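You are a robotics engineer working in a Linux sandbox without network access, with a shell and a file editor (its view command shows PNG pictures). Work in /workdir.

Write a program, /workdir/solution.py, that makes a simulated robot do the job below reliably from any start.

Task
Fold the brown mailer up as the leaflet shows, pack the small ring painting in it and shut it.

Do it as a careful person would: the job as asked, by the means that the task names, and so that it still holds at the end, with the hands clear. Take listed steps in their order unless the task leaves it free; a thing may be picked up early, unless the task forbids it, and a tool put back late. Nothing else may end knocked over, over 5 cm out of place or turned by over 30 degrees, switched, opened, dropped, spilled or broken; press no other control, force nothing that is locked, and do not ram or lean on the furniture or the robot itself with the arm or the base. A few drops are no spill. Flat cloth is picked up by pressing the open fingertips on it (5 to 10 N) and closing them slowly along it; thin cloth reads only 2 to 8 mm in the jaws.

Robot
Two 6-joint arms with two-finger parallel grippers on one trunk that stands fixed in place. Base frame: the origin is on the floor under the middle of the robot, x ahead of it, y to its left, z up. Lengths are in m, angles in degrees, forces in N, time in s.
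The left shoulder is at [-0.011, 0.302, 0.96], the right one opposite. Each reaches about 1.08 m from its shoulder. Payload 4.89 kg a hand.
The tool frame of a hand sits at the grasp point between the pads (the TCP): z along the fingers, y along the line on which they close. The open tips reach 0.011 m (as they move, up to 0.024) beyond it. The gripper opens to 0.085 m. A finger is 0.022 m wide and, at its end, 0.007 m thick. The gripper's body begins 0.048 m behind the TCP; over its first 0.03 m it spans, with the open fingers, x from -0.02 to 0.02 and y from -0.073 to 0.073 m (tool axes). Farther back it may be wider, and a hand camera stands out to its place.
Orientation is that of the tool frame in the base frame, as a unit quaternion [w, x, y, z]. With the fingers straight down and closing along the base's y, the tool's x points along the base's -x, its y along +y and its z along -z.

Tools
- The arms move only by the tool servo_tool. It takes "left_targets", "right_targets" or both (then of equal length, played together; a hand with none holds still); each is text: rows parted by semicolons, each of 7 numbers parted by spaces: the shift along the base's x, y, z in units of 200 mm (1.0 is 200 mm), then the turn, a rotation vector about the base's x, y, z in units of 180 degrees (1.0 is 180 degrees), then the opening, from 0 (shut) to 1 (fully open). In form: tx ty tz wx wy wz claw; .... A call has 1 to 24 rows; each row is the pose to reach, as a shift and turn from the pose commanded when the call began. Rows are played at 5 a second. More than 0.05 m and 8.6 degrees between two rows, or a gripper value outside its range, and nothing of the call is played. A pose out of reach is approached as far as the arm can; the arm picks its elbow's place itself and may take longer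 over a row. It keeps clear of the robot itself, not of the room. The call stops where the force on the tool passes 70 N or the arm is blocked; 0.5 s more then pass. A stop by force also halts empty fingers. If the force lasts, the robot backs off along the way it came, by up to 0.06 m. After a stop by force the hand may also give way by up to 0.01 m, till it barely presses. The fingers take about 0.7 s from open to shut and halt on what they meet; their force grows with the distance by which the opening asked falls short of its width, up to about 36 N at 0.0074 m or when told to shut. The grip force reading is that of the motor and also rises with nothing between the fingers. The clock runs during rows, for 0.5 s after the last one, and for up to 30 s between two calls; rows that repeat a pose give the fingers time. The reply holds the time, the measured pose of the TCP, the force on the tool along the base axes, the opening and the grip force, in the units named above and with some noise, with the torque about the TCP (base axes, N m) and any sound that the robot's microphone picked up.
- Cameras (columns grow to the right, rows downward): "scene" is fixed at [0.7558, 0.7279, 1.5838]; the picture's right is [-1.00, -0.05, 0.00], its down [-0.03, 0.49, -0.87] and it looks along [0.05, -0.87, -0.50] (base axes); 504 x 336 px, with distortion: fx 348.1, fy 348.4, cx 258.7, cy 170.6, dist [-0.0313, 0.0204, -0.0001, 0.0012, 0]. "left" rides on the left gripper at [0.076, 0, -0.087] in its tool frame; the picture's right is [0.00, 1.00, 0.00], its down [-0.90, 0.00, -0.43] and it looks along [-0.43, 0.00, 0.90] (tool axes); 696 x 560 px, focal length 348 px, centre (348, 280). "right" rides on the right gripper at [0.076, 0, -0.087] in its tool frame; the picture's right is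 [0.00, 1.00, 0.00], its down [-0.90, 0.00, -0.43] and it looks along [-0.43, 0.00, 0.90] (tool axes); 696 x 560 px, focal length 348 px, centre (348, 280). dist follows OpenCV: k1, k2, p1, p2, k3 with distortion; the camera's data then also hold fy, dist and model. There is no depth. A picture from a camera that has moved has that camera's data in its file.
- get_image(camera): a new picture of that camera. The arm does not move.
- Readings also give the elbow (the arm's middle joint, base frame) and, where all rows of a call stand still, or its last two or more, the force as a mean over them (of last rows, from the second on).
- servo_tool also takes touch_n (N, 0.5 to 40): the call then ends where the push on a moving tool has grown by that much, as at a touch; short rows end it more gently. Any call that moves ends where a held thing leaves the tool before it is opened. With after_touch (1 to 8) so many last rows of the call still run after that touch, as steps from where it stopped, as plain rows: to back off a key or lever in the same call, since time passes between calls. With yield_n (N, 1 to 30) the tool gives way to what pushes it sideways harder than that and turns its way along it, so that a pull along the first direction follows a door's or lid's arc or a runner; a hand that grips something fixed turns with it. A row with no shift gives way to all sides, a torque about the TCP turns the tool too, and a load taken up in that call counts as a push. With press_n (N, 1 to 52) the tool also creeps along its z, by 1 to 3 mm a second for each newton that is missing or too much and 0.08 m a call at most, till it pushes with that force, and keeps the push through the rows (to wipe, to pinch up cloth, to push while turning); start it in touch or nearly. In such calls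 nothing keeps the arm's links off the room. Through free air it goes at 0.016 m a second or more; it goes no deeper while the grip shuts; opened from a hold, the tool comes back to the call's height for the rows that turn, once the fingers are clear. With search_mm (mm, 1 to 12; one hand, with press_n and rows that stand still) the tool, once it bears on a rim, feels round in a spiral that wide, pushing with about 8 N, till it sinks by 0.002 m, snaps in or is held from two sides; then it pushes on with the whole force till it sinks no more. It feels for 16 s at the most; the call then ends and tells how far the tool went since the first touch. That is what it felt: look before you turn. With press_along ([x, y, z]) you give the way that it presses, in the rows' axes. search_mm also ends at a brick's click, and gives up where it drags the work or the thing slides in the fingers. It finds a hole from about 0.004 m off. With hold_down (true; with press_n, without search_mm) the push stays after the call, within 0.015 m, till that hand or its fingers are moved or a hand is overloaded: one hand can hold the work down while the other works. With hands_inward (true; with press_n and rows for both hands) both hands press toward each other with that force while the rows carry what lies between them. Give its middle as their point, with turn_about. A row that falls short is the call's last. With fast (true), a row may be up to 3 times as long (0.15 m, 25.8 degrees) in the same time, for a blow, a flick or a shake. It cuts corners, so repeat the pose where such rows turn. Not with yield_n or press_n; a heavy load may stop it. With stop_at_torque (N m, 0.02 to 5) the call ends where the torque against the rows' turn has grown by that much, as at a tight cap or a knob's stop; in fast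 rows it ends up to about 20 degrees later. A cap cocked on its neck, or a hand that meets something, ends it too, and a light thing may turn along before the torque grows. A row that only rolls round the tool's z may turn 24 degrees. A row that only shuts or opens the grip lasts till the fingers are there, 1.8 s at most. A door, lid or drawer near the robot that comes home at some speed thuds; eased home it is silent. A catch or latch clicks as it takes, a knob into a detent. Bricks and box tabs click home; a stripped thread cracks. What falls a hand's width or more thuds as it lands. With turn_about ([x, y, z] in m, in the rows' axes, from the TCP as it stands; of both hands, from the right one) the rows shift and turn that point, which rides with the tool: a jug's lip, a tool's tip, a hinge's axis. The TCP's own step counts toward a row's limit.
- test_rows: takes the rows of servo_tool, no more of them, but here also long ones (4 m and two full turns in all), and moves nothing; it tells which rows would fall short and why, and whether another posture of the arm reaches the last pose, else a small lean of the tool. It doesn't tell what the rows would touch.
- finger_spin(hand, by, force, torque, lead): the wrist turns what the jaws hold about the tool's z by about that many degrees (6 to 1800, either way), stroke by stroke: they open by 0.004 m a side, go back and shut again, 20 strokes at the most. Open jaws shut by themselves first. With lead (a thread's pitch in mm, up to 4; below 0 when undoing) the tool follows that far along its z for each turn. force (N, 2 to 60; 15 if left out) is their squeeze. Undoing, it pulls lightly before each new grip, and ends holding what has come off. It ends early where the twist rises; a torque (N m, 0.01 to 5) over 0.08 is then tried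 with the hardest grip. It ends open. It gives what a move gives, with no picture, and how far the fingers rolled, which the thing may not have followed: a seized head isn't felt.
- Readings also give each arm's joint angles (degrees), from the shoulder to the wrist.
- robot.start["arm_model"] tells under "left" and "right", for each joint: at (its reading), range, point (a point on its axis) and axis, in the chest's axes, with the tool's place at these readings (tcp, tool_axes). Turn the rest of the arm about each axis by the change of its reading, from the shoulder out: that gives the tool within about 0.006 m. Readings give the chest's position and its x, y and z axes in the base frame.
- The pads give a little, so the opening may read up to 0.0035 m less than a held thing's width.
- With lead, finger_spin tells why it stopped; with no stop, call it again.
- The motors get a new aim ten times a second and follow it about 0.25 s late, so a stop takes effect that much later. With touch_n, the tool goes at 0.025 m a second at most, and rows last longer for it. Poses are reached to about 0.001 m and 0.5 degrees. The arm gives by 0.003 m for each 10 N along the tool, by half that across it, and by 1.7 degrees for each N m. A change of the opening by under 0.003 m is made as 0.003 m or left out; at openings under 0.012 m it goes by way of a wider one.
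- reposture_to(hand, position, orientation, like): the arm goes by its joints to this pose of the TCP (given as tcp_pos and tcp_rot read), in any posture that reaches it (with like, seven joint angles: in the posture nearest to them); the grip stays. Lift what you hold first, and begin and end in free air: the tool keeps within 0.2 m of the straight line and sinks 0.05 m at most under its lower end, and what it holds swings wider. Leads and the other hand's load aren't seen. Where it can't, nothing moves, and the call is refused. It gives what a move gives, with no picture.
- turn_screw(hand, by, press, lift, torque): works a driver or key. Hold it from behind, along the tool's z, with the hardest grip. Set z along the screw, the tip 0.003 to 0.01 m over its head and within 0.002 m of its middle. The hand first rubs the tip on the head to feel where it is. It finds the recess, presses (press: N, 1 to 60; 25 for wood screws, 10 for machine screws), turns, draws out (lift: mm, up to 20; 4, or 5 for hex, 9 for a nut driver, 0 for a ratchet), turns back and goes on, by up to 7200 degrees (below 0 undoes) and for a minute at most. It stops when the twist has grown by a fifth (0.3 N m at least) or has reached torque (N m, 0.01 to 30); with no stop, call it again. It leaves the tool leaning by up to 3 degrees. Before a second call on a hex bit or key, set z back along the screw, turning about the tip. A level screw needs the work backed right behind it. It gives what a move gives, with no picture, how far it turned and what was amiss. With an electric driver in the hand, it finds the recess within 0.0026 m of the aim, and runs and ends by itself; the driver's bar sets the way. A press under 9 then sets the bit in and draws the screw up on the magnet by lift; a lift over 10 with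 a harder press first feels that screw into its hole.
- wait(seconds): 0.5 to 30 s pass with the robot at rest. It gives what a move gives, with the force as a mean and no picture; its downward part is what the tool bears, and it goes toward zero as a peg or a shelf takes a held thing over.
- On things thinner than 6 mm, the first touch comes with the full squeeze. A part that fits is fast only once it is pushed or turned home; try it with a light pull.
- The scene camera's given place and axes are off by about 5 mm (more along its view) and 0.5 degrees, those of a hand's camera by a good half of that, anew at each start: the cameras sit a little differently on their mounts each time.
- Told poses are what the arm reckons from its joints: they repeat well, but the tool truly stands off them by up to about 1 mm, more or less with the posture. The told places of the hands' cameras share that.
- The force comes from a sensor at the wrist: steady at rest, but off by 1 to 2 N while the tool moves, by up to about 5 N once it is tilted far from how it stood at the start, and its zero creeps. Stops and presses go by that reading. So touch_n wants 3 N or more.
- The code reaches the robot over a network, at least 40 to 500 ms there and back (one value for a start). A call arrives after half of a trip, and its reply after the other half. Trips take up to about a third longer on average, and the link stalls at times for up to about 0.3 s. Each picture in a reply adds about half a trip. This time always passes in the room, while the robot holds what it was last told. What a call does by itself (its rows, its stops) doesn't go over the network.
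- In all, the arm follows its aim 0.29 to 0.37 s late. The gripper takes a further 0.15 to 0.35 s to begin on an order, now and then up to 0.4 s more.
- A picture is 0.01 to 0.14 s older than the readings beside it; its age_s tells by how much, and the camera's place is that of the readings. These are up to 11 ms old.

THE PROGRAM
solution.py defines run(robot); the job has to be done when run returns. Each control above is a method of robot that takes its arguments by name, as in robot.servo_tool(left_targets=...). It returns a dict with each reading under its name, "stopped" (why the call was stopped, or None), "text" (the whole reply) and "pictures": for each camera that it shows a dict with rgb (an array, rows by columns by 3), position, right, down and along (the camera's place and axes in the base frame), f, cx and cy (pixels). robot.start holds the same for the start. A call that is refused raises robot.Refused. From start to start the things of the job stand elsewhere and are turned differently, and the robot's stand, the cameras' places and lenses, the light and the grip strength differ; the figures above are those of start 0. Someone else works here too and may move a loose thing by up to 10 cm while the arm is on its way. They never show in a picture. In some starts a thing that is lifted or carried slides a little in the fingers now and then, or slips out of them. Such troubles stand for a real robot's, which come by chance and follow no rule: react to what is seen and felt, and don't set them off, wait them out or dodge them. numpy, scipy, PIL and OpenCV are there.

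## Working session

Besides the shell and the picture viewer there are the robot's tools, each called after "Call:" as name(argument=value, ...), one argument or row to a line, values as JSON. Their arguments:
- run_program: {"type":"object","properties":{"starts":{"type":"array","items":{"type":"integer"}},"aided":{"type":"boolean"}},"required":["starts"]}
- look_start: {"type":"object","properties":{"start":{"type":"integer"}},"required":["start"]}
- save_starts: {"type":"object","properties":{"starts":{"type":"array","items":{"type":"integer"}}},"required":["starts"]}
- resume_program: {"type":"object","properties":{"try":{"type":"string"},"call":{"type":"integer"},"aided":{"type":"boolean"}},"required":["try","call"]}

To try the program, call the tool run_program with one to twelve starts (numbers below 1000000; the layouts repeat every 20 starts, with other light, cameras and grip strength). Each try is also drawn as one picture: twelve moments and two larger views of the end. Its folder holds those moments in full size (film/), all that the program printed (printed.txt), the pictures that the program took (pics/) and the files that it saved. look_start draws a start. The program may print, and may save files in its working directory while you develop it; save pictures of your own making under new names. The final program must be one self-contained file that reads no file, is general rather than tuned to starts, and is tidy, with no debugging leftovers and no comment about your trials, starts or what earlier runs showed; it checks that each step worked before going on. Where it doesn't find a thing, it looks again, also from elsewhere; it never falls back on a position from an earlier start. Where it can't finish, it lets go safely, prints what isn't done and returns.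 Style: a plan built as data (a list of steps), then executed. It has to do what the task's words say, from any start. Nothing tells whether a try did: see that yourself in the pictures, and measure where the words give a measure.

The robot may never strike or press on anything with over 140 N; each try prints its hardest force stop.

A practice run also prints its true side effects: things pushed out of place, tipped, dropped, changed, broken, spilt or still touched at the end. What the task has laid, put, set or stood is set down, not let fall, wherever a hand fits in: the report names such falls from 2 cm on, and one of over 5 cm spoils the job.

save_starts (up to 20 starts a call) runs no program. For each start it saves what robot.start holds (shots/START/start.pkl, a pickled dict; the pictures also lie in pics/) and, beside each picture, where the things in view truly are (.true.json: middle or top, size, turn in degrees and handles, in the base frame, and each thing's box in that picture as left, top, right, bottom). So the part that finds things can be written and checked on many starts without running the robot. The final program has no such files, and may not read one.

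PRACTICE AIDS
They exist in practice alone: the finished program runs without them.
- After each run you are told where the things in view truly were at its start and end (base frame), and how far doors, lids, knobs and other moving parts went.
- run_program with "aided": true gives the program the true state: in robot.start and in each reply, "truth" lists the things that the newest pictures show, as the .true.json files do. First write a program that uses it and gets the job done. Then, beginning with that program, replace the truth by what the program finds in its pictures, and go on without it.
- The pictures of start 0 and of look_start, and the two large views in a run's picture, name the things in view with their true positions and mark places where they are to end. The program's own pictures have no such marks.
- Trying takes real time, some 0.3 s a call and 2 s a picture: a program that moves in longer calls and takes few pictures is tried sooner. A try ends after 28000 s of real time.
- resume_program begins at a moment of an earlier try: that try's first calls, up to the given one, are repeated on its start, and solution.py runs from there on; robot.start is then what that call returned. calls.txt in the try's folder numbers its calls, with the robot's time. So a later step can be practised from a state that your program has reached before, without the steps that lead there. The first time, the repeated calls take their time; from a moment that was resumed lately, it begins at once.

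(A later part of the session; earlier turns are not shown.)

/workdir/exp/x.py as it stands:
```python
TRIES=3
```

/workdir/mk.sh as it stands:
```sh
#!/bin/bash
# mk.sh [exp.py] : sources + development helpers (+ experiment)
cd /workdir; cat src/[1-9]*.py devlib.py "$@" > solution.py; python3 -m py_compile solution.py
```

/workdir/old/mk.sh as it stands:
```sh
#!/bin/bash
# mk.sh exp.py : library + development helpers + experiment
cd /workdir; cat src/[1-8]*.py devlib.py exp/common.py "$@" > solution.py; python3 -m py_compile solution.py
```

Call:
run_program(
  starts=[20,28,31,36,37,39],
  aided=true,
)

```text
start 20: the program ran to its end; ended at 687 s after 301 calls; force stops 0; side effects: none; picture: runs/095_start20/film.png
truly, at the start (base frame, m): brown mailer middle [0.853, -0.271, 0.913], turned 111.0 degrees; small ring painting middle [1.008, -0.073, 0.967], turned 85.0 degrees; brown mailer inside top [0.85, -0.272, 0.914], turned 111.0 degrees; brown mailer tuck flap middle [0.613, -0.363, 0.912], turned to 0.0 degrees (shut 90.0, open 0.0); brown mailer lid middle [0.69, -0.333, 0.913], turned to 0.0 degrees (shut 90.0, open 0.0); brown mailer right lid wing middle [0.652, -0.239, 0.913], turned to 0.0 degrees (shut 90.0, open 0.0); brown mailer left lid wing middle [0.725, -0.428, 0.913], turned to 0.0 degrees (shut 90.0, open 0.0); brown mailer back wall middle [0.771, -0.302, 0.913], turned to -0.1 degrees (shut 90.0, open 0.0); brown mailer right back ear middle [0.73, -0.193, 0.913], turned to -0.0 degrees (shut 90.0, open 0.0); brown mailer left back ear middle [0.814, -0.411, 0.913], turned to -0.0 degrees (shut 90.0, open 0.0); grey wiping cloth middle [0.483, -0.693, 0.912], its own corners [[0.276, -0.709, 0.912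], [0.49, -0.892, 0.912], [0.678, -0.68, 0.912], [0.465, -0.497, 0.912]], 100% lying open
truly, at the end (base frame, m): brown mailer middle [0.62, -0.288, 0.912], turned -74.0 degrees; brown mailer inside top [0.624, -0.287, 0.914], turned -74.0 degrees; brown mailer left wall top middle [0.595, -0.201, 0.965], turned to 93.9 degrees (shut 90.0, open 0.0); brown mailer left outer wall middle [0.595, -0.198, 0.939], turned to 89.5 degrees (shut 90.0, open 0.0); brown mailer left lid wing middle [0.597, -0.209, 0.944], turned to 88.8 degrees (shut 90.0, open 0.0); brown mailer left inner wall middle [0.596, -0.205, 0.939], turned to 85.3 degrees (shut 90.0, open 0.0); brown mailer lid middle [0.62, -0.288, 0.963], turned to 90.8 degrees (shut 90.0, open 0.0); brown mailer front wall middle [0.56, -0.305, 0.939], turned to 89.2 degrees (shut 90.0, open 0.0); brown mailer tuck flap middle [0.563, -0.304, 0.938], turned to 88.7 degrees (shut 90.0, open 0.0); brown mailer back wall middle [0.679, -0.271, 0.939], turned to 91.3 degrees (shut 90.0, open 0.0); brown mailer right lid wing middle [0.642, -0.367, 0.944], turned to 88.8 degrees (shut 90.0, open 0.0); brown mailer right wall top middle [0.645, -0.375, 0.965], turned to 94.2 degrees (shut 90.0, open 0.0); brown mailer right front ear middle [0.611, -0.384, 0.938], turned to 89.5 degrees (shut 90.0, open 0.0); brown mailer right inner wall middle [0.643, -0.371, 0.939], turned to 85.0 degrees (shut 90.0, open 0.0); brown mailer right outer wall middle [0.645, -0.378, 0.939], turned to 89.5 degrees (shut 90.0, open 0.0); side cupboard drawer middle [0.67, -0.443, 0.753], slid to 0.0 (shut 0.0, open 0.4)
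truly, parts that move: brown mailer tuck flap turns from 90 (shut) to 0 (open) degrees: 0 at the start, -0.3 to 125.4 on the way, 88.7 at the end; brown mailer lid turns from 90 (shut) to 0 (open) degrees: 0 at the start, -10.7 to 90.8 on the way, 90.8 at the end; brown mailer right lid wing turns from 90 (shut) to 0 (open) degrees: 0 at the start, 0 to 140.9 on the way, 88.8 at the end; brown mailer left lid wing turns from 90 (shut) to 0 (open) degrees: 0 at the start, 0 to 145.9 on the way, 88.8 at the end; brown mailer back wall turns from 90 (shut) to 0 (open) degrees: -0.1 at the start, -0.1 to 141 on the way, 91.3 at the end; brown mailer right back ear turns from 90 (shut) to 0 (open) degrees: -0 at the start, -7.2 to 141.3 on the way, 89.6 at the end; brown mailer left back ear turns from 90 (shut) to 0 (open) degrees: -0 at the start, -10.6 to 139.7 on the way, 89.5 at the end; brown mailer left outer wall turns from 90 (shut) to 0 (open) degrees: -0 at the start, -2.2 to 90.5 on the way, 89.5 at the end
The mailer is folded, packed and shut.

start 28: the program ran to its end; ended at 775 s after 305 calls; force stops 0; side effects: none; picture: runs/095_start28/film.png
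truly, at the start (base frame, m): brown mailer middle [0.823, -0.197, 0.913], turned 117.0 degrees; small ring painting middle [1.005, -0.012, 0.967], turned -161.0 degrees; brown mailer inside top [0.819, -0.199, 0.914], turned 117.0 degrees; brown mailer tuck flap middle [0.593, -0.312, 0.912], turned to 0.0 degrees (shut 90.0, open 0.0); brown mailer right lid wing middle [0.62, -0.186, 0.913], turned to 0.0 degrees (shut 90.0, open 0.0); brown mailer lid middle [0.667, -0.275, 0.913], turned to 0.0 degrees (shut 90.0, open 0.0); brown mailer left lid wing middle [0.711, -0.367, 0.913], turned to 0.0 degrees (shut 90.0, open 0.0); brown mailer right back ear middle [0.693, -0.131, 0.913], turned to -0.0 degrees (shut 90.0, open 0.0); brown mailer back wall middle [0.744, -0.237, 0.913], turned to -0.1 degrees (shut 90.0, open 0.0); brown mailer left back ear middle [0.798, -0.341, 0.913], turned to -0.0 degrees (shut 90.0, open 0.0); brown mailer right inner wall middle [0.743, -0.037, 0.913], turned to 0.0 degrees (shut 90.0, open 0.0); brown mailer right outer wall middle [0.769, -0.09, 0.913], turned to -0.0 degrees (shut 90.0, open 0.0); brown mailer right wall top middle [0.756, -0.063, 0.913], turned to -0.0 degrees (shut 90.0, open 0.0)
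truly, at the end (base frame, m): brown mailer middle [0.628, -0.279, 0.912], turned -73.0 degrees; small ring painting middle [0.64, -0.277, 0.922], turned -74.0 degrees; brown mailer inside top [0.632, -0.278, 0.914], turned -73.0 degrees; brown mailer left wall top middle [0.602, -0.193, 0.965], turned to 93.1 degrees (shut 90.0, open 0.0); brown mailer left outer wall middle [0.601, -0.19, 0.939], turned to 89.5 degrees (shut 90.0, open 0.0); brown mailer left lid wing middle [0.604, -0.201, 0.944], turned to 88.8 degrees (shut 90.0, open 0.0); brown mailer left inner wall middle [0.603, -0.197, 0.939], turned to 86.2 degrees (shut 90.0, open 0.0); brown mailer left back ear middle [0.635, -0.183, 0.937], turned to 89.5 degrees (shut 90.0, open 0.0); brown mailer lid middle [0.629, -0.279, 0.963], turned to 90.8 degrees (shut 90.0, open 0.0); brown mailer front wall middle [0.569, -0.297, 0.939], turned to 89.1 degrees (shut 90.0, open 0.0); brown mailer tuck flap middle [0.572, -0.296, 0.938], turned to 88.7 degrees (shut 90.0, open 0.0); brown mailer back wall middle [0.687, -0.262, 0.939], turned to 91.4 degrees (shut 90.0, open 0.0); brown mailer right lid wing middle [0.652, -0.358, 0.944], turned to 88.8 degrees (shut 90.0, open 0.0); brown mailer right wall top middle [0.655, -0.366, 0.965], turned to 91.0 degrees (shut 90.0, open 0.0); brown mailer right front ear middle [0.621, -0.376, 0.938], turned to 89.5 degrees (shut 90.0, open 0.0); brown mailer right inner wall middle [0.653, -0.362, 0.939], turned to 88.3 degrees (shut 90.0, open 0.0)
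truly, parts that move: brown mailer tuck flap turns from 90 (shut) to 0 (open) degrees: 0 at the start, 0 to 124.8 on the way, 88.7 at the end; brown mailer right lid wing turns from 90 (shut) to 0 (open) degrees: 0 at the start, 0 to 143.2 on the way, 88.8 at the end; brown mailer lid turns from 90 (shut) to 0 (open) degrees: 0 at the start, -11.2 to 90.9 on the way, 90.8 at the end; brown mailer left lid wing turns from 90 (shut) to 0 (open) degrees: 0 at the start, 0 to 144.4 on the way, 88.8 at the end; brown mailer right back ear turns from 90 (shut) to 0 (open) degrees: -0 at the start, -7.2 to 141.6 on the way, 89.5 at the end; brown mailer back wall turns from 90 (shut) to 0 (open) degrees: -0.1 at the start, -0.1 to 140.7 on the way, 91.4 at the end; brown mailer left back ear turns from 90 (shut) to 0 (open) degrees: -0 at the start, -10 to 140 on the way, 89.5 at the end; brown mailer right inner wall turns from 90 (shut) to 0 (open) degrees: 0 at the start, -0.9 to 108.9 on the way, 88.3 at the end
fold the other two ears in: it has not worked
The mailer is folded, packed and shut.

start 31: the program ran to its end; ended at 669 s after 305 calls; force stops 0; side effects: none; picture: runs/095_start31/film.png
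truly, at the start (base frame, m): brown mailer middle [0.725, -0.322, 0.913], turned 157.0 degrees; small ring painting middle [1.012, -0.063, 0.967], turned -55.0 degrees; brown mailer inside top [0.724, -0.326, 0.914], turned 157.0 degrees; brown mailer right lid wing middle [0.563, -0.444, 0.913], turned to 0.0 degrees (shut 90.0, open 0.0); brown mailer tuck flap middle [0.625, -0.559, 0.912], turned to 0.0 degrees (shut 90.0, open 0.0); brown mailer lid middle [0.657, -0.482, 0.913], turned to 0.0 degrees (shut 90.0, open 0.0); brown mailer right back ear middle [0.584, -0.356, 0.913], turned to -0.0 degrees (shut 90.0, open 0.0); brown mailer back wall middle [0.691, -0.403, 0.913], turned to -0.1 degrees (shut 90.0, open 0.0); brown mailer left lid wing middle [0.75, -0.524, 0.913], turned to 0.0 degrees (shut 90.0, open 0.0); brown mailer right outer wall middle [0.615, -0.275, 0.913], turned to -0.0 degrees (shut 90.0, open 0.0); brown mailer left back ear middle [0.799, -0.447, 0.913], turned to -0.0 degrees (shut 90.0, open 0.0); brown mailer right wall top middle [0.587, -0.263, 0.913], turned to -0.0 degrees (shut 90.0, open 0.0); brown mailer right inner wall middle [0.56, -0.252, 0.913], turned to 0.0 degrees (shut 90.0, open 0.0); grey wiping cloth middle [0.447, -0.728, 0.912], its own corners [[0.241, -0.744, 0.912], [0.455, -0.927, 0.912], [0.643, -0.715, 0.912], [0.429, -0.532, 0.912]], 100% lying open; brown mailer left outer wall middle [0.836, -0.369, 0.913], turned to -0.0 degrees (shut 90.0, open 0.0); brown mailer right front ear middle [0.652, -0.196, 0.913], turned to -0.0 degrees (shut 90.0, open 0.0)
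truly, at the end (base frame, m): brown mailer middle [0.617, -0.294, 0.912], turned -73.0 degrees; small ring painting middle [0.627, -0.29, 0.922], turned 106.0 degrees; brown mailer inside top [0.62, -0.293, 0.914], turned -73.0 degrees; brown mailer left wall top middle [0.59, -0.208, 0.965], turned to 93.3 degrees (shut 90.0, open 0.0); brown mailer left outer wall middle [0.589, -0.204, 0.939], turned to 89.5 degrees (shut 90.0, open 0.0); brown mailer left lid wing middle [0.592, -0.215, 0.944], turned to 88.8 degrees (shut 90.0, open 0.0); brown mailer left inner wall middle [0.591, -0.211, 0.939], turned to 85.9 degrees (shut 90.0, open 0.0); brown mailer left back ear middle [0.622, -0.198, 0.937], turned to 89.5 degrees (shut 90.0, open 0.0); brown mailer front wall middle [0.557, -0.312, 0.939], turned to 89.2 degrees (shut 90.0, open 0.0); brown mailer lid middle [0.617, -0.294, 0.963], turned to 90.9 degrees (shut 90.0, open 0.0); brown mailer back wall middle [0.675, -0.276, 0.939], turned to 91.2 degrees (shut 90.0, open 0.0); brown mailer right wall top middle [0.643, -0.38, 0.965], turned to 93.6 degrees (shut 90.0, open 0.0); brown mailer right front ear middle [0.61, -0.39, 0.938], turned to 89.5 degrees (shut 90.0, open 0.0); brown mailer right inner wall middle [0.642, -0.376, 0.939], turned to 85.6 degrees (shut 90.0, open 0.0); brown mailer right outer wall middle [0.644, -0.383, 0.939], turned to 89.5 degrees (shut 90.0, open 0.0); brown mailer right back ear middle [0.675, -0.37, 0.937], turned to 89.5 degrees (shut 90.0, open 0.0)
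truly, parts that move: brown mailer right lid wing turns from 90 (shut) to 0 (open) degrees: 0 at the start, 0 to 137.6 on the way, 88.8 at the end; brown mailer tuck flap turns from 90 (shut) to 0 (open) degrees: 0 at the start, 0 to 120.8 on the way, 88.6 at the end; brown mailer lid turns from 90 (shut) to 0 (open) degrees: 0 at the start, -11.2 to 90.9 on the way, 90.9 at the end; brown mailer right back ear turns from 90 (shut) to 0 (open) degrees: -0 at the start, -6.9 to 143.7 on the way, 89.5 at the end; brown mailer back wall turns from 90 (shut) to 0 (open) degrees: -0.1 at the start, -0.1 to 140.8 on the way, 91.2 at the end; brown mailer left lid wing turns from 90 (shut) to 0 (open) degrees: 0 at the start, -0.1 to 146.2 on the way, 88.8 at the end; brown mailer right outer wall turns from 90 (shut) to 0 (open) degrees: -0 at the start, -3.5 to 90.5 on the way, 89.5 at the end; brown mailer left back ear turns from 90 (shut) to 0 (open) degrees: -0 at the start, -10.2 to 141.6 on the way, 89.5 at the end
The mailer is folded, packed and shut.

start 36: the program ran to its end; ended at 677 s after 312 calls; force stops 0; side effects: none; picture: runs/095_start36/film.png
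truly, at the start (base frame, m): brown mailer middle [0.725, -0.369, 0.912], turned -135.0 degrees; small ring painting middle [0.969, -0.001, 0.967], turned 99.0 degrees; brown mailer inside top [0.728, -0.372, 0.914], turned -135.0 degrees; brown mailer right front ear middle [0.581, -0.39, 0.912], turned to -0.0 degrees (shut 90.0, open 0.0); brown mailer right inner wall middle [0.598, -0.496, 0.912], turned to 0.0 degrees (shut 90.0, open 0.0); brown mailer right wall top middle [0.619, -0.475, 0.912], turned to 0.0 degrees (shut 90.0, open 0.0); brown mailer right outer wall middle [0.64, -0.454, 0.912], turned to 0.0 degrees (shut 90.0, open 0.0); brown mailer front wall middle [0.663, -0.307, 0.912], turned to 0.0 degrees (shut 90.0, open 0.0); brown mailer right back ear middle [0.703, -0.513, 0.912], turned to 0.0 degrees (shut 90.0, open 0.0); brown mailer back wall middle [0.787, -0.432, 0.912], turned to -0.0 degrees (shut 90.0, open 0.0); brown mailer left front ear middle [0.747, -0.225, 0.912], turned to -0.0 degrees (shut 90.0, open 0.0); brown mailer right lid wing middle [0.778, -0.566, 0.912], turned to 0.0 degrees (shut 90.0, open 0.0); grey wiping cloth middle [0.412, -0.763, 0.912], its own corners [[0.206, -0.78, 0.912], [0.42, -0.963, 0.912], [0.608, -0.75, 0.912], [0.394, -0.567, 0.912]], 100% lying open
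truly, at the end (base frame, m): brown mailer middle [0.625, -0.285, 0.912], turned -74.0 degrees; small ring painting middle [0.635, -0.283, 0.922], turned -75.0 degrees; brown mailer inside top [0.629, -0.284, 0.914], turned -74.0 degrees; brown mailer left wall top middle [0.601, -0.199, 0.965], turned to 93.9 degrees (shut 90.0, open 0.0); brown mailer left outer wall middle [0.6, -0.195, 0.939], turned to 89.5 degrees (shut 90.0, open 0.0); brown mailer left lid wing middle [0.602, -0.206, 0.944], turned to 88.8 degrees (shut 90.0, open 0.0); brown mailer left inner wall middle [0.602, -0.202, 0.939], turned to 85.3 degrees (shut 90.0, open 0.0); brown mailer front wall middle [0.566, -0.302, 0.939], turned to 89.1 degrees (shut 90.0, open 0.0); brown mailer lid middle [0.626, -0.285, 0.963], turned to 90.9 degrees (shut 90.0, open 0.0); brown mailer back wall middle [0.684, -0.269, 0.939], turned to 91.3 degrees (shut 90.0, open 0.0); brown mailer right wall top middle [0.65, -0.372, 0.966], turned to 90.0 degrees (shut 90.0, open 0.0); brown mailer right front ear middle [0.616, -0.382, 0.938], turned to 89.5 degrees (shut 90.0, open 0.0); brown mailer right inner wall middle [0.648, -0.369, 0.939], turned to 89.2 degrees (shut 90.0, open 0.0); brown mailer right outer wall middle [0.65, -0.375, 0.939], turned to 89.5 degrees (shut 90.0, open 0.0); brown mailer right back ear middle [0.682, -0.363, 0.937], turned to 89.5 degrees (shut 90.0, open 0.0); picture holder middle [0.969, -0.001, 0.928], turned 99.0 degrees
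truly, parts that move: brown mailer right front ear turns from 90 (shut) to 0 (open) degrees: -0 at the start, -8.2 to 141.1 on the way, 89.5 at the end; brown mailer right inner wall turns from 90 (shut) to 0 (open) degrees: 0 at the start, -0.7 to 108.9 on the way, 89.2 at the end; brown mailer right wall top turns from 90 (shut) to 0 (open) degrees: 0 at the start, -1 to 99.4 on the way, 90 at the end; brown mailer right outer wall turns from 90 (shut) to 0 (open) degrees: 0 at the start, -3.5 to 90.4 on the way, 89.5 at the end; brown mailer front wall turns from 90 (shut) to 0 (open) degrees: 0 at the start, -0.2 to 141.1 on the way, 89.1 at the end; brown mailer right back ear turns from 90 (shut) to 0 (open) degrees: 0 at the start, -8.4 to 138.8 on the way, 89.5 at the end; brown mailer back wall turns from 90 (shut) to 0 (open) degrees: -0 at the start, -0.4 to 141.2 on the way, 91.3 at the end; brown mailer left front ear turns from 90 (shut) to 0 (open) degrees: -0 at the start, -10.3 to 138.7 on the way, 89.5 at the end
The mailer is folded, packed and shut.

start 37: the program ran to its end; ended at 697 s after 312 calls; force stops 0; side effects: none; picture: runs/095_start37/film.png
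truly, at the start (base frame, m): brown mailer middle [0.75, -0.197, 0.913], turned -142.0 degrees; small ring painting middle [0.999, 0.021, 0.967], turned 37.0 degrees; brown mailer inside top [0.753, -0.2, 0.914], turned -142.0 degrees; brown mailer right inner wall middle [0.61, -0.308, 0.913], turned to 0.0 degrees (shut 90.0, open 0.0); brown mailer right front ear middle [0.605, -0.201, 0.913], turned to -0.0 degrees (shut 90.0, open 0.0); brown mailer right wall top middle [0.633, -0.29, 0.913], turned to -0.0 degrees (shut 90.0, open 0.0); brown mailer right outer wall middle [0.656, -0.271, 0.913], turned to -0.0 degrees (shut 90.0, open 0.0); brown mailer right back ear middle [0.712, -0.337, 0.913], turned to -0.0 degrees (shut 90.0, open 0.0); brown mailer front wall middle [0.696, -0.128, 0.913], turned to -0.0 degrees (shut 90.0, open 0.0); brown mailer right lid wing middle [0.78, -0.398, 0.913], turned to 0.0 degrees (shut 90.0, open 0.0); brown mailer back wall middle [0.805, -0.266, 0.913], turned to -0.1 degrees (shut 90.0, open 0.0)
truly, at the end (base frame, m): brown mailer middle [0.622, -0.287, 0.912], turned -73.0 degrees; brown mailer inside top [0.626, -0.286, 0.914], turned -73.0 degrees; brown mailer left wall top middle [0.597, -0.201, 0.965], turned to 93.5 degrees (shut 90.0, open 0.0); brown mailer left front ear middle [0.563, -0.211, 0.938], turned to 89.5 degrees (shut 90.0, open 0.0); brown mailer left outer wall middle [0.596, -0.197, 0.939], turned to 89.5 degrees (shut 90.0, open 0.0); brown mailer left lid wing middle [0.598, -0.208, 0.944], turned to 88.8 degrees (shut 90.0, open 0.0); brown mailer left inner wall middle [0.598, -0.204, 0.939], turned to 85.7 degrees (shut 90.0, open 0.0); brown mailer left back ear middle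 [0.629, -0.191, 0.937], turned to 89.5 degrees (shut 90.0, open 0.0); brown mailer front wall middle [0.563, -0.305, 0.939], turned to 89.1 degrees (shut 90.0, open 0.0); brown mailer lid middle [0.623, -0.287, 0.963], turned to 90.8 degrees (shut 90.0, open 0.0); brown mailer back wall middle [0.681, -0.27, 0.939], turned to 91.4 degrees (shut 90.0, open 0.0); brown mailer right lid wing middle [0.645, -0.366, 0.944], turned to 88.8 degrees (shut 90.0, open 0.0); brown mailer right wall top middle [0.648, -0.374, 0.965], turned to 93.3 degrees (shut 90.0, open 0.0); brown mailer right front ear middle [0.615, -0.383, 0.938], turned to 89.5 degrees (shut 90.0, open 0.0); brown mailer right inner wall middle [0.647, -0.37, 0.939], turned to 85.9 degrees (shut 90.0, open 0.0); brown mailer right outer wall middle [0.649, -0.377, 0.939], turned to 89.5 degrees (shut 90.0, open 0.0)
truly, parts that move: brown mailer right inner wall turns from 90 (shut) to 0 (open) degrees: 0 at the start, -0.9 to 108.6 on the way, 85.9 at the end; brown mailer right front ear turns from 90 (shut) to 0 (open) degrees: -0 at the start, -6.7 to 141.4 on the way, 89.5 at the end; brown mailer right wall top turns from 90 (shut) to 0 (open) degrees: -0 at the start, -1.3 to 99.5 on the way, 93.3 at the end; brown mailer right outer wall turns from 90 (shut) to 0 (open) degrees: -0 at the start, -3.7 to 90.5 on the way, 89.5 at the end; brown mailer right back ear turns from 90 (shut) to 0 (open) degrees: -0 at the start, -9.6 to 144.7 on the way, 89.6 at the end; brown mailer front wall turns from 90 (shut) to 0 (open) degrees: -0 at the start, -0.2 to 140.6 on the way, 89.1 at the end; brown mailer right lid wing turns from 90 (shut) to 0 (open) degrees: 0 at the start, 0 to 142.3 on the way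, 88.8 at the end; brown mailer back wall turns from 90 (shut) to 0 (open) degrees: -0.1 at the start, -0.1 to 141.7 on the way, 91.4 at the end
The mailer is folded, packed and shut.

start 39: the program ran to its end; ended at 838 s after 332 calls; force stops 0; side effects: none; picture: runs/095_start39/film.png
truly, at the start (base frame, m): brown mailer middle [0.69, -0.338, 0.913], turned -82.0 degrees; small ring painting middle [0.946, -0.097, 0.967], turned -18.0 degrees; brown mailer inside top [0.694, -0.338, 0.914], turned -82.0 degrees; brown mailer front wall middle [0.603, -0.35, 0.913], turned to -0.0 degrees (shut 90.0, open 0.0); brown mailer right front ear middle [0.62, -0.466, 0.913], turned to -0.0 degrees (shut 90.0, open 0.0); brown mailer left front ear middle [0.588, -0.234, 0.913], turned to -0.0 degrees (shut 90.0, open 0.0); brown mailer right outer wall middle [0.706, -0.457, 0.913], turned to -0.0 degrees (shut 90.0, open 0.0); brown mailer right wall top middle [0.711, -0.487, 0.913], turned to -0.0 degrees (shut 90.0, open 0.0); brown mailer right inner wall middle [0.715, -0.516, 0.913], turned to 0.0 degrees (shut 90.0, open 0.0); brown mailer left outer wall middle [0.674, -0.219, 0.913], turned to -0.0 degrees (shut 90.0, open 0.0); brown mailer left inner wall middle [0.665, -0.161, 0.913], turned to 0.0 degrees (shut 90.0, open 0.0); brown mailer left wall top middle [0.669, -0.19, 0.913], turned to -0.0 degrees (shut 90.0, open 0.0); brown mailer right back ear middle [0.792, -0.442, 0.913], turned to -0.0 degrees (shut 90.0, open 0.0); brown mailer back wall middle [0.777, -0.326, 0.913], turned to -0.1 degrees (shut 90.0, open 0.0); brown mailer left back ear middle [0.76, -0.21, 0.913], turned to -0.0 degrees (shut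 90.0, open 0.0)
truly, at the end (base frame, m): brown mailer middle [0.618, -0.29, 0.912], turned -73.0 degrees; small ring painting middle [0.628, -0.287, 0.922], turned -74.0 degrees; brown mailer inside top [0.622, -0.288, 0.914], turned -73.0 degrees; brown mailer left wall top middle [0.592, -0.203, 0.965], turned to 92.6 degrees (shut 90.0, open 0.0); brown mailer left front ear middle [0.559, -0.213, 0.938], turned to 89.5 degrees (shut 90.0, open 0.0); brown mailer left outer wall middle [0.591, -0.2, 0.939], turned to 89.5 degrees (shut 90.0, open 0.0); brown mailer left inner wall middle [0.594, -0.207, 0.939], turned to 86.6 degrees (shut 90.0, open 0.0); brown mailer left lid wing middle [0.594, -0.211, 0.944], turned to 88.8 degrees (shut 90.0, open 0.0); brown mailer left back ear middle [0.625, -0.194, 0.937], turned to 89.5 degrees (shut 90.0, open 0.0); brown mailer lid middle [0.619, -0.29, 0.963], turned to 90.8 degrees (shut 90.0, open 0.0); brown mailer front wall middle [0.559, -0.307, 0.939], turned to 89.1 degrees (shut 90.0, open 0.0); brown mailer tuck flap middle [0.562, -0.307, 0.938], turned to 88.7 degrees (shut 90.0, open 0.0); brown mailer back wall middle [0.677, -0.272, 0.939], turned to 91.4 degrees (shut 90.0, open 0.0); brown mailer right lid wing middle [0.641, -0.369, 0.944], turned to 88.8 degrees (shut 90.0, open 0.0); brown mailer right wall top middle [0.644, -0.376, 0.965], turned to 92.4 degrees (shut 90.0, open 0.0); brown mailer right inner wall middle [0.643, -0.372, 0.939], turned to 86.8 degrees (shut 90.0, open 0.0)
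truly, parts that move: brown mailer front wall turns from 90 (shut) to 0 (open) degrees: -0 at the start, -0.4 to 140.6 on the way, 89.1 at the end; brown mailer right front ear turns from 90 (shut) to 0 (open) degrees: -0 at the start, -6.8 to 140.6 on the way, 89.5 at the end; brown mailer left front ear turns from 90 (shut) to 0 (open) degrees: -0 at the start, -9.2 to 142.1 on the way, 89.5 at the end; brown mailer right outer wall turns from 90 (shut) to 0 (open) degrees: -0 at the start, -4 to 90.5 on the way, 89.5 at the end; brown mailer right wall top turns from 90 (shut) to 0 (open) degrees: -0 at the start, -1.4 to 99.5 on the way, 92.4 at the end; brown mailer right inner wall turns from 90 (shut) to 0 (open) degrees: 0 at the start, -1 to 108 on the way, 86.8 at the end; brown mailer left outer wall turns from 90 (shut) to 0 (open) degrees: -0 at the start, -1.8 to 90.5 on the way, 89.5 at the end; brown mailer left inner wall turns from 90 (shut) to 0 (open) degrees: 0 at the start, -0.1 to 108.3 on the way, 86.6 at the end
The mailer is folded, packed and shut.
```

```bash
cd /workdir && ls runs | tail -8 && cat sg.sh lg.sh && ./sg.sh 095_start28 095_start39 | cut -c1-200
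```

```text
093_start30
094_start23
095_start20
095_start28
095_start31
095_start36
095_start37
095_start39
#!/bin/bash
# sg.sh run... : what was seen, a line for each run
for r in "$@"; do echo "== $r"; grep "STEP\|SEE\|AGREE\|PAINT\|PACKED\|PRINT" /workdir/runs/$r/log.txt | sed 's/STEP \([0-9]*\) .* calls \([0-9]*\)/#\1@\2/; s/AGREE /g/; s/SEE //; s/  */ /g; s/\[ /[/g; s/moved \[-\?[0-2]\. -\?[0-2]\.\] y-\?[01]//; s/lean 90 heel 0//' | tr -d '\n' | sed 's/  */ /g'; echo; done
#!/bin/bash
# lg.sh run : compact log
grep -v "view_of\|withdraw\|confirm" /workdir/runs/$1/log.txt | sed 's/  */ /g; s/back ear/be/g; s/front ear/fe/g; s/\[ /[/g; s/take_hold/th/; s/travel\/move/trav/; s/stopped in row/stop/' | cut -c1-${2:-170}
== 095_start28
#0@0 PAINT 30% err [-0. 0.6 -1.3] y-0.6 tilt 90 PAINT 35% err [0.4 0.7 -1.3] y-0.7 tilt 90#1@12 g99% 84% err [0.5 -0.2 0.2] y0.0 moved [-8. -4.] y1 #2@23 g96% 87% err [0.2 -0.5 0.2] y0.0 g95% 91% err 
== 095_start39
#0@0 PAINT 25% err [0.8 -1.5 -1.3] y0.7 tilt 90 PAINT 42% err [0.7 -0.1 -1.3] y-0.3 tilt 90#1@12 g100% 93% err [0.3 -0.2 -0. ] y-0.3 moved [10. 9.] y-0 #2@23 g94% 95% err [-0.1 -0.2 -0. ] y0.1 g99% 92
```

View /workdir/runs/095_start39/film.png

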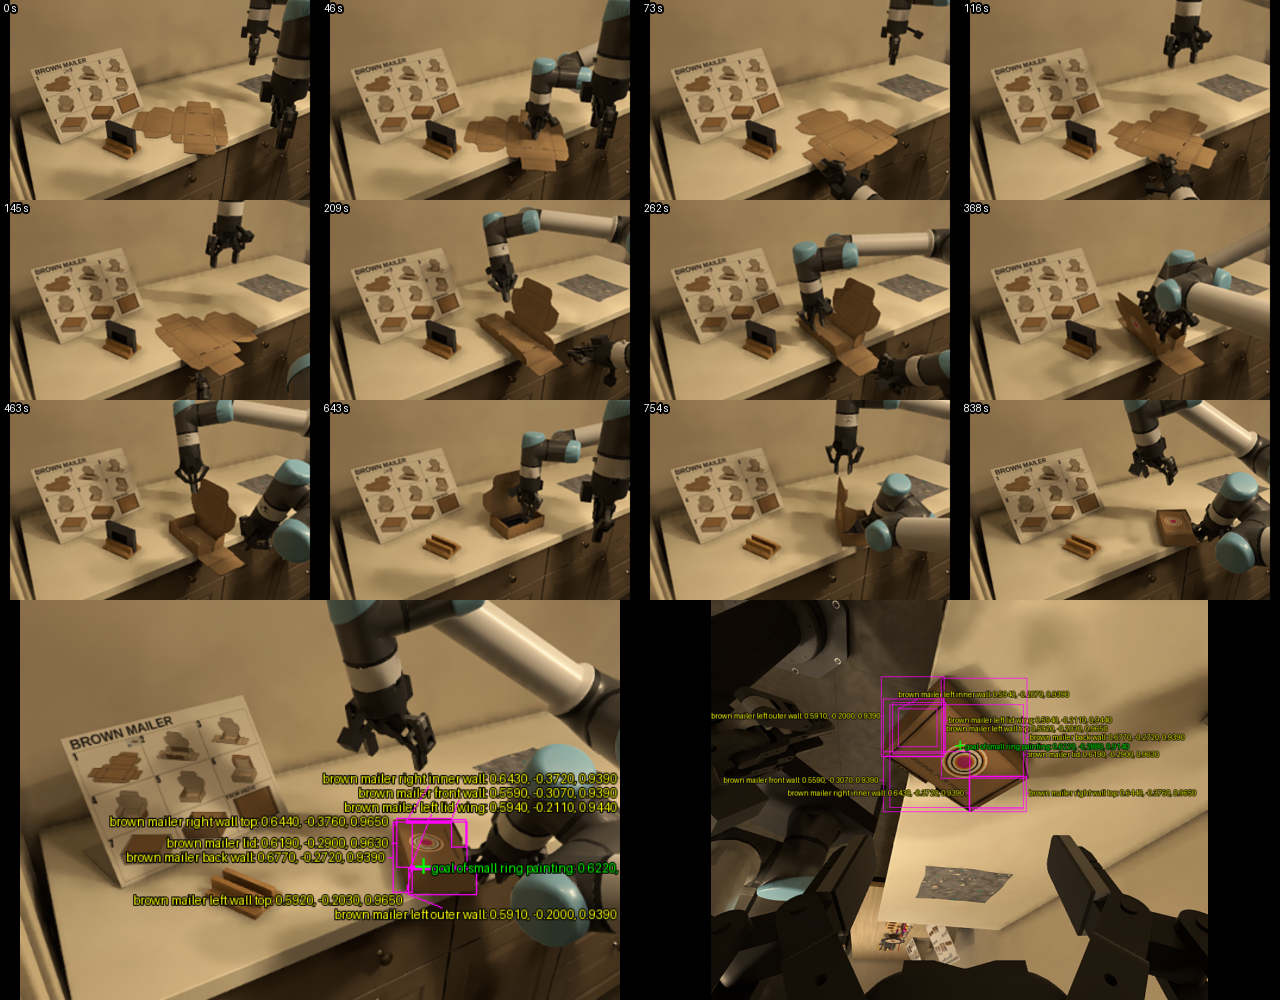

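```bash
cd /workdir && ./sg.sh 095_start28 095_start39 | fold -w 4000
```

```text
== 095_start28
#0@0 PAINT 30% err [-0. 0.6 -1.3] y-0.6 tilt 90 PAINT 35% err [0.4 0.7 -1.3] y-0.7 tilt 90#1@12 g99% 84% err [0.5 -0.2 0.2] y0.0 moved [-8. -4.] y1 #2@23 g96% 87% err [0.2 -0.5 0.2] y0.0 g95% 91% err [0. 0.1 0.2] y0.0 moved [-2. -3.] y2 front 82/82#3@45 g98% 87% err [-0.1 -0. 0.2] y-0.1 back 79/79 front 81/81#4@56 g98% 88% err [-0.4 -0.1 0.2] y-0.1 fe+ 78/81 be+ 80/82 front 78/78 back 76/76#5@77 g74% 90% err [-0.1 0.4 0.2] y0.1 front 77/77 back 71/71 fe+ 79/81 be+ 81/82 g92% 83% err [0.4 0.1 0.2] y-0.0 fe- 80/82 be- 14/81 front 78/78 back 73/73 fe+ 80/81 be+ 82/82PRINT fold the other two ears in: it has not worked 80% err [0.5 0.5 0.2] y0.0 fe- 80/82 be- 80/81 front 78/78 back 73/73 fe+ 82/81 be+ 83/82#6@112 g97% 86% err [0.4 -0.8 0.2] y0.2 fe+ 82/81 be+ 83/82#7@142 g92% 89% err [-0.4 -0. 0.2] y-0.0 fe+ 82/81 be+ 83/82 g90% 92% err [-0.4 -0.8 0.2] y-0.1 #8@179 g93% 98% err [-0.8 0.2 0.2] y0.1 PAINT 36% err [0.9 0.5 0.2] y-0.5 tilt 90 g85% 94% err [-0.5 0.2 0.2] y0.0 PACKED lean 108 heel 0 err [-0. -2.3 0.1] y0.0 tilt 111#9@207 g100% 96% err [-0.3 0.4 0.2] y-0.1 moved [-0. 3.] y-0 PACKED lean 0 heel 0 err [-0.2 -0.8 0.7] y-0.1 tilt 180#10@223 g100% 79% err [0.5 -0.3 0.2] y0.3 g70% 82% err [0.2 0.3 0.2] y0.4 wing+ 84/83#11@246 g54% 82% err [0.3 -1.9 0.2] y0.5 wing+ 84/83 wing- 84/84#12@261 g76% g69% 75% err [0.4 0. 0.2] y0.3 flap 56/54 wing+ 84 wing- 83/84#13@281 g98% 84% err [0.7 -0.9 0.2] y0.0 moved [0. -5.] y0 lid 88/91 flap 90/89 wing+ 84/89 wing- 83/89PRINT The mailer is folded, packed and shut.
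== 095_start39
#0@0 PAINT 25% err [0.8 -1.5 -1.3] y0.7 tilt 90 PAINT 42% err [0.7 -0.1 -1.3] y-0.3 tilt 90#1@12 g100% 93% err [0.3 -0.2 -0. ] y-0.3 moved [10. 9.] y-0 #2@23 g94% 95% err [-0.1 -0.2 -0. ] y0.1 g99% 92% err [-0.1 -0.1 -0. ] y-0.2 g98% 92% err [-0.2 -0. -0. ] y-0.2 g99% 92% err [-0.5 0.1 -0. ] y-0.2 g99% 89% err [-0.2 0.1 -0. ] y-0.0 moved [-2. -3.] y1 front 82/82#3@74 g98% 91% err [-1.1 0. -0. ] y-0.1 back 79/79 front 81/81#4@85 g95% 83% err [-1. 0.3 -0. ] y-0.1 fe+ 79/82 be+ 80/82 front 79/78 back 75/75#5@106 g69% 90% err [0.7 0.3 -0. ] y0.1 front 79/79 back 69/69 fe+ 81/81 be+ 80/81 g67% 87% err [0.7 -0.1 -0. ] y0.1 fe- 80/82 be- 81/82 front 78/78 back 73/73 fe+ 81/81 be+ 81/81#6@139 g97% 94% err [0.5 0.1 -0. ] y0.1 fe+ 82/82 be+ 81/82#7@169 g69% 87% err [-0.8 0.4 -0. ] y0.1 fe+ 82/82 be+ 81/81 g88% 97% err [-0.7 0.1 -0. ] y0.0 #8@206 g92% 93% err [-0. 0.8 -0. ] y0.3 PAINT 42% err [0.6 -0.4 -0. ] y-0.3 tilt 90 g88% 91% err [0.2 0.4 -0. ] y0.1 PACKED lean 108 heel 0 err [0.4 -2.6 -0.1] y0.3 tilt 111#9@235 g100% 93% err [-0.2 1.3 -0. ] y0.0 moved [-0. 5.] y-0 PACKED lean 0 heel 0 err [0.1 -1.2 0.5] y-0.1 tilt 180#10@251 g100% 87% err [0.5 -1.3 -0. ] y0.5 g81% 76% err [1. 0.1 -0. ] y0.0 wing+ 83/83#11@273 g61% 89% wing+ 83 wing- 84#12@288 g70% g74% 86% err [0.8 -1.6 -0. ] y0.7 flap 56/54 wing+ 83 wing- 84/84#13@308 g97% 79% err [1.1 -0.6 -0. ] y0.2 moved [0. -5.] y0 lid 90/91 flap 92/89 wing+ 83/89 wing- 84/89PRINT The mailer is folded, packed and shut.
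```

```bash
cd /workdir && ./lg.sh 095_start28 150 | awk '/STEP 5/,/STEP 6/' | head -70
```

```text
STEP 5 fold the other two ears in calls 77
 78 t198 r th/close_in/travel [-0.3 -77.4 78. ] w31.7 [0.1 -0.1 0.4] 
 AGREE 74%
 80 t202 r close_in/approach/touch [0.4 -66.1 24.8] w31.7 [-0.7 -0.3 0.4] 
 81 t204 r th/shut_on/grip [0.2 -65.9 24. ] w2.9 [-0.2 -0.2 0.6] 
 82 t209 r bring/stroke/move [37.3 61.3 24.2] w2.9 [1.1 -0.2 -1. ] 
 83 t211 r bring/stroke/move [7.3 70.2 24.5] w2.9 [0.6 -0.2 -0.9] 
 84 t213 r stroke/let_go/grip [-0.1 -67. 25. ] w29.9 [-0.2 -0.1 -0.9] 
 85 t215 r stroke/let_go/move [-0.3 -79.1 78.2] w29.9 [-0.4 -0. -1. ] 
 pic 17 look 
 SEE 90% err [-0.1 0.4 0.2] y0.1 moved [-1. 0.] y0 front 77/77 back 71/71 fe+ 79/81 be+ 81/82
 89 t228 r hold_floor/press_floor/travel [30.8 -9.7 166.4] w0.0 [0.6 1.1 1. ] 
 90 t230 r hold_floor/press_floor/travel [38.2 -10.2 150.2] w0.0 [0.6 0.8 1.2] 
 AGREE 92%
 92 t232 r hold_floor/press_floor/move [37.5 -10.7 75.8] w0.0 [0.3 0.8 1. ] 
 93 t236 r press_floor/approach/touch [37.8 -10.6 14.9] w0.0 [0.2 0.8 1.3] 
 94 t238 r hold_floor/press_floor/touch [37.8 -10.5 6.1] w0.0 [0.2 1.2 2.4] stop 1 (right hand): 
 95 t240 r hold_floor/press_floor/press [37.8 -10.5 5.5] w0.0 [-1.8 -0.8 16.7] 
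 96 t246 l fold_ears/travel [-194.7 85.2 78.3] w0.0 [1.7 -0.3 -0.6] 
 97 t248 l fold_ears/travel [-191. 90.5 13.6] w0.0 [2.1 0. 0. ] 
 98 t252 l fold_ears/move [-62.5 27.5 14.5] w0.0 [1.3 -0.7 -0.8] 
 99 t257 l fold_ears/dwell/move [-62.5 27.4 14.4] w0.0 [1.4 -0.5 -0.4] 
 100 t258 l fold_ears/move [-187.5 26.3 14.2] w0.0 [2.3 -0.3 -0.8] 
 101 t260 l fold_ears/travel [-191.4 -91.5 14.4] w0.0 [2.1 0.6 -0.5] 
 102 t264 l fold_ears/move [-62.4 -27.8 14.2] w0.0 [0.6 0.6 -0.4] 
 103 t269 l fold_ears/dwell/move [-62.3 -27.7 14.2] w0.0 [1. 0.6 -0.2] 
 104 t271 l fold_ears/move [-187.6 -28.7 13.9] w0.0 [2.1 0.6 -1. ] 
 105 t273 l fold_ears/move [-237.2 -28. 13.7] w0.0 [1.8 0.4 -1. ] 
 106 t274 r leave_floor/rise/move [38. -10.3 11.8] w0.0 [0.1 1. 1.2] 
 107 t276 r fold_ears/leave_floor/move [37.9 -10.6 142.2] w0.0 [0.7 1. 1. ] 
 pic 19 look 
 SEE 83% err [0.4 0.1 0.2] y-0.0 moved [1. -0.] y-0 fe- 80/82 be- 14/81 front 78/78 back 73/73 fe+ 80/81 be+ 82/82
PRINT fold the other two ears in: it has not worked
 pic 20 look 
 SEE 80% err [0.5 0.5 0.2] y0.0 moved [0. 0.] y0 fe- 80/82 be- 80/81 front 78/78 back 73/73 fe+ 82/81 be+ 83/82
STEP 6 roll the first side wall over and lock it calls 112
```

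```bash
cd /workdir && cat exp/drop.py; cat l8.sh; for r in 20 28 31 36 37 39; do grep "STEP 8" runs/095_start$r/log.txt; done; sed -n '/^def find_painting/,/^def find_packed/p' src/40_sight.py; sed -n '/^def find_packed/,$p' src/40_sight.py; sed -n '/^def painting_grip/,/^def painting_descent/p' src/50_poses.py
```

```text
# the painting is let fall on the way to the box, once
_hmove=Hand.travel
def _travel(h,goal,settle=0):
    if len(h.load) and not DEV.get('dropped'):
        DEV['dropped']=True; rows=h.route(goal); n=int(len(rows)*DEV['part'])
        if n: h.play(rows[:n])
        h.load=h.load[:0]; h.grip(40); h.grip(0); raise Trouble('dropped')
    _hmove(h,goal,settle)
Hand.travel=_travel
#!/bin/bash
# l8.sh run : from the drop on
sed -n '/PRINT.*dropped/,$p' /workdir/runs/$1/log.txt | grep -v "view_of\|withdraw\| pic " | sed 's/  */ /g; s/\[ /[/g; s/stand_painting\///; s/take_hold\///; s/stand the painting in the box//; s/stopped in row/stop/' | cut -c1-${2:-110}
STEP 8 stand the painting in the box calls 177
STEP 8 stand the painting in the box calls 179
STEP 8 stand the painting in the box calls 175
STEP 8 stand the painting in the box calls 185
STEP 8 stand the painting in the box calls 187
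STEP 8 stand the painting in the box calls 206
def find_painting(views, edge):
    """The painting, and the share of its outline that fits: in its holder, or else upright or flat on the counter."""
    shown = [(view, painting_evidence(view, edge)) for view in views]
    rests = ((HOLDER_SEAT, 90.0, {}), (0.0, 90.0, {"heel": 5, "z": 1}), (0.0, 0.0, {"lean": 5}))
    found = [(0.0, None, 0.0)]
    for (view, evidence), (seat, lean, free) in itertools.product(shown, rests):
        resting = {"z": edge.origin[2] / MM + seat, "lean": lean, "heel": 0.0}
        for pixels in blobs(evidence * view.over_counter(edge)):
            if 300 < len(pixels) < 30000:
                guesses = guesses_on(view, pixels, resting, rest_painting(resting)["painting"][1], range(0, 180, 15))
                state = PAINTING.match(view, evidence, guesses, ("x", "y", "yaw"))
                state, share = PAINTING.fit(shown, state, dict(x=20, y=20, yaw=15, **free))
                if abs(edge.to_local(frame_of(state).origin)[1]) < COUNTER_DEPTH:
                    found.append((share * (0.7 if free else 1), state, share))
    return max(found, key=lambda option: option[0])[1:]


def find_packed(view, box):
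def find_packed(view, box):
    """The painting in the box, leaning on the front wall or flat on the floor; None if it does not show there."""
    def spots(pixels, height):
        return box.to_local(view.on_level(pixels, box.origin[2] + MM * height))[:, :2].astype(np.float32)

    patches = [pixels for pixels in blobs(blue_evidence(view), 3, 40)
               if len(pixels) > 100 and (np.abs(spots(pixels, WALL).mean(axis=0)) < (BASE_U, BASE_V + 25)).all()]
    if not patches:
        return None
    (u, v), size, _ = cv2.minAreaRect(spots(patches[0], PAINTING_HEIGHT))
    if min(size) < 30 and max(size) > 0.7 * PAINTING_LENGTH and v < -45:
        hidden = max(0, PAINTING_LENGTH - max(size)) / 2
        return leaning_painting(box, np.clip(0, u - hidden, u + hidden), v)
    (u, v), size, _ = cv2.minAreaRect(spots(np.vstack(patches), CARD + PAINTING_THICKNESS))
    if min(size) > 45 and max(size) < PAINTING_LENGTH + 11:
        return state_of(Frame(box.at(u, v, CARD), box.yaw), {"lean": 0.0, "heel": 0.0})
    return None


def agreement(view, evidence, shape, state):
    """The share of the shape's silhouette that has the thing just inside it and something else just outside."""
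    chosen, pixels, normals = shape.silhouette(view, state)
    depths = (shape.rim(state)[0][chosen] - view.told_place) @ view.told_axes[:, 2]
    steps = normals * (6 * MM * view.focal / np.maximum(depths, 0.05))[:, None]
    inside, outside = sample(evidence, pixels - steps), sample(evidence, pixels + steps)
    browner = sample(view.tint, pixels - steps) - sample(view.tint, pixels + steps)
    agrees = (inside - outside > 1) | ((inside > 0) & (browner > 0.12) & (shape is MAILER))
    shown = (inside != 0) & (outside != 0)
    return agrees[shown].mean() if shown.sum() > 30 else 1.0


def leaning_painting(box, u=0.0, v=-BASE_V):
    """The state of the painting when it leans on the front wall, with the middle of its upper edge at u, v."""
    lean = 180 - PAINTING_LEAN[1]
    return state_of(Frame(box.at(u, v - PAINTING_HEIGHT / 2 * cosd(lean), CARD), box.yaw), {"lean": lean, "heel": 0.0})


def find_counter_edge(views, height, foot, rough=None):
    """The frame of the counter's front edge (near a `rough` one), its origin across from `foot`; or None."""
    points = []
    for view in views:
        evidence = counter_evidence(view)
        rise = np.dstack(np.gradient(cv2.GaussianBlur(evidence.astype(np.float32), (0, 0), 3))[::-1])
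        top = (evidence > 0).astype(np.uint8)
        pixels = np.argwhere(top > cv2.erode(top, np.ones((3, 3))))[::2, ::-1]
        normals = -rise[pixels[:, 1], pixels[:, 0]]
        normals /= np.linalg.norm(normals, axis=1, keepdims=True) + 1e-9
        beyond = sample(view.light, pixels + 22 * normals)
        offsets = find_edges(view, evidence, pixels, normals, 2)
        good = np.isfinite(offsets) & (beyond > 0) & (beyond < 0.4)
        points += list(view.on_level((pixels + offsets[:, None] * normals)[good], height))
    points = np.array([(p - foot)[:2] / MM for p in points if rough is None or abs(rough.to_local(p)[1]) < 50])
    if len(points) < 60:
        return None
    votes = [(np.histogram(points @ heading(way)[:2], bins=np.arange(0, 1500, 8))[0], way) for way in range(360)]
    counts, way = max(votes, key=lambda vote: vote[0].max())
    inward, depth = heading(way)[:2], 8 * counts.argmax() + 4
    for band in (10, 5, 3, 2):
        near = points[np.abs(points @ inward - depth) < band]
        if len(near) < 40:
            return None
        normal = np.linalg.svd(near - near.mean(axis=0), full_matrices=False)[2][1]
        inward = normal * np.sign(normal @ inward)
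        depth = near.mean(axis=0) @ inward
    return Frame([*(foot[:2] + MM * depth * inward), height], bearing(inward) - 90)


class Ground:
    """A map of the counter's top that tells where other things lie."""

    CELL = 10.0     # mm
    CORNER = np.array([-700.0, 0.0])

    def __init__(self, edge, views, blank):
        """A shadow or a tall thing hides a cell in some views only, so the views vote."""
        self.edge = edge
        cells = np.moveaxis(np.indices((190, 55)), 0, -1) * self.CELL + self.CORNER
        places = edge.to_base(at_height(cells.reshape(-1, 2), 0.0))
        votes = np.zeros(len(places))
        for view in views:
            free = 1 - cv2.dilate(MAILER.mask(view, blank), np.ones((15, 15), np.uint8))
            votes += sample(cv2.blur(counter_evidence(view), (7, 7)) * free, view.project(places))
        taken = (votes.reshape(cells.shape[:2]) < -0.1) & (cells[..., 1] > 15)
        self.gaps = self.CELL * (ndimage.distance_transform_edt(~ndimage.binary_opening(taken, np.ones((3, 3)))) - 0.5)

    def gap(self, points):
        """The least distance (mm) from these points, seen from above, to anything else on the counter."""
        cells = (self.edge.to_local(points)[:, :2] - self.CORNER) / self.CELL
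        return ndimage.map_coordinates(self.gaps, cells.T, order=1, mode="nearest").min()
def painting_grip(middle, along, up, tilt, opening=0.0):
    """The pads on the painting's faces near its top; the hand leans by `tilt` toward the end that `along` points to."""
    axes = tool_axes(-up * cosd(tilt) - along * sind(tilt), up * sind(tilt) - along * cosd(tilt))
    return opened(tip_pose(middle + MM * (min(38, tilt) * along + 27 * up), axes, PAINTING_THICKNESS), opening)


def leaning_grip(box, side, v, angle, lift, tilt, opening=0.0):
    """That grip when the painting's lower edge is `lift` mm over the floor at `v` and it leans to the front."""
    up, face = dipping(-box.v, -angle), dipping(box.v, angle - 90)
    middle = box.at(0, v, CARD + lift) + MM * (PAINTING_HEIGHT * up + PAINTING_THICKNESS * face) / 2
    return painting_grip(middle, side * box.u, up, tilt, opening)


def standing_poses(box, side, tilt):
    """The painting comes upright over the box and is let down against the front wall."""
    return ([painting_grip(box.at(0, -35, 120), side * box.u, UP, tilt)]
            + [leaning_grip(box, side, *PAINTING_LEAN, lift, tilt) for lift in (25, -4)])


def laying_poses(box, side):
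    """The right hand takes the leaning painting from above and draws its foot to the back wall."""
    return [leaning_grip(box, side, v, angle, lift, 0)
            for v, angle, lift in ((*PAINTING_LEAN, 0), (-38, 72, 4), (0, 60, 4), (44, 45, 4), (44, 45, -4))]


def painting_descent(box, side):
```

```bash
cd /workdir && echo "TRIES=4; DEV.update(resume=('095_start37',8),stop=10,part=0.3)" > exp/x.py; ./mk.sh exp/log.py exp/drop.py exp/x.py
```

```text
(no output)
```

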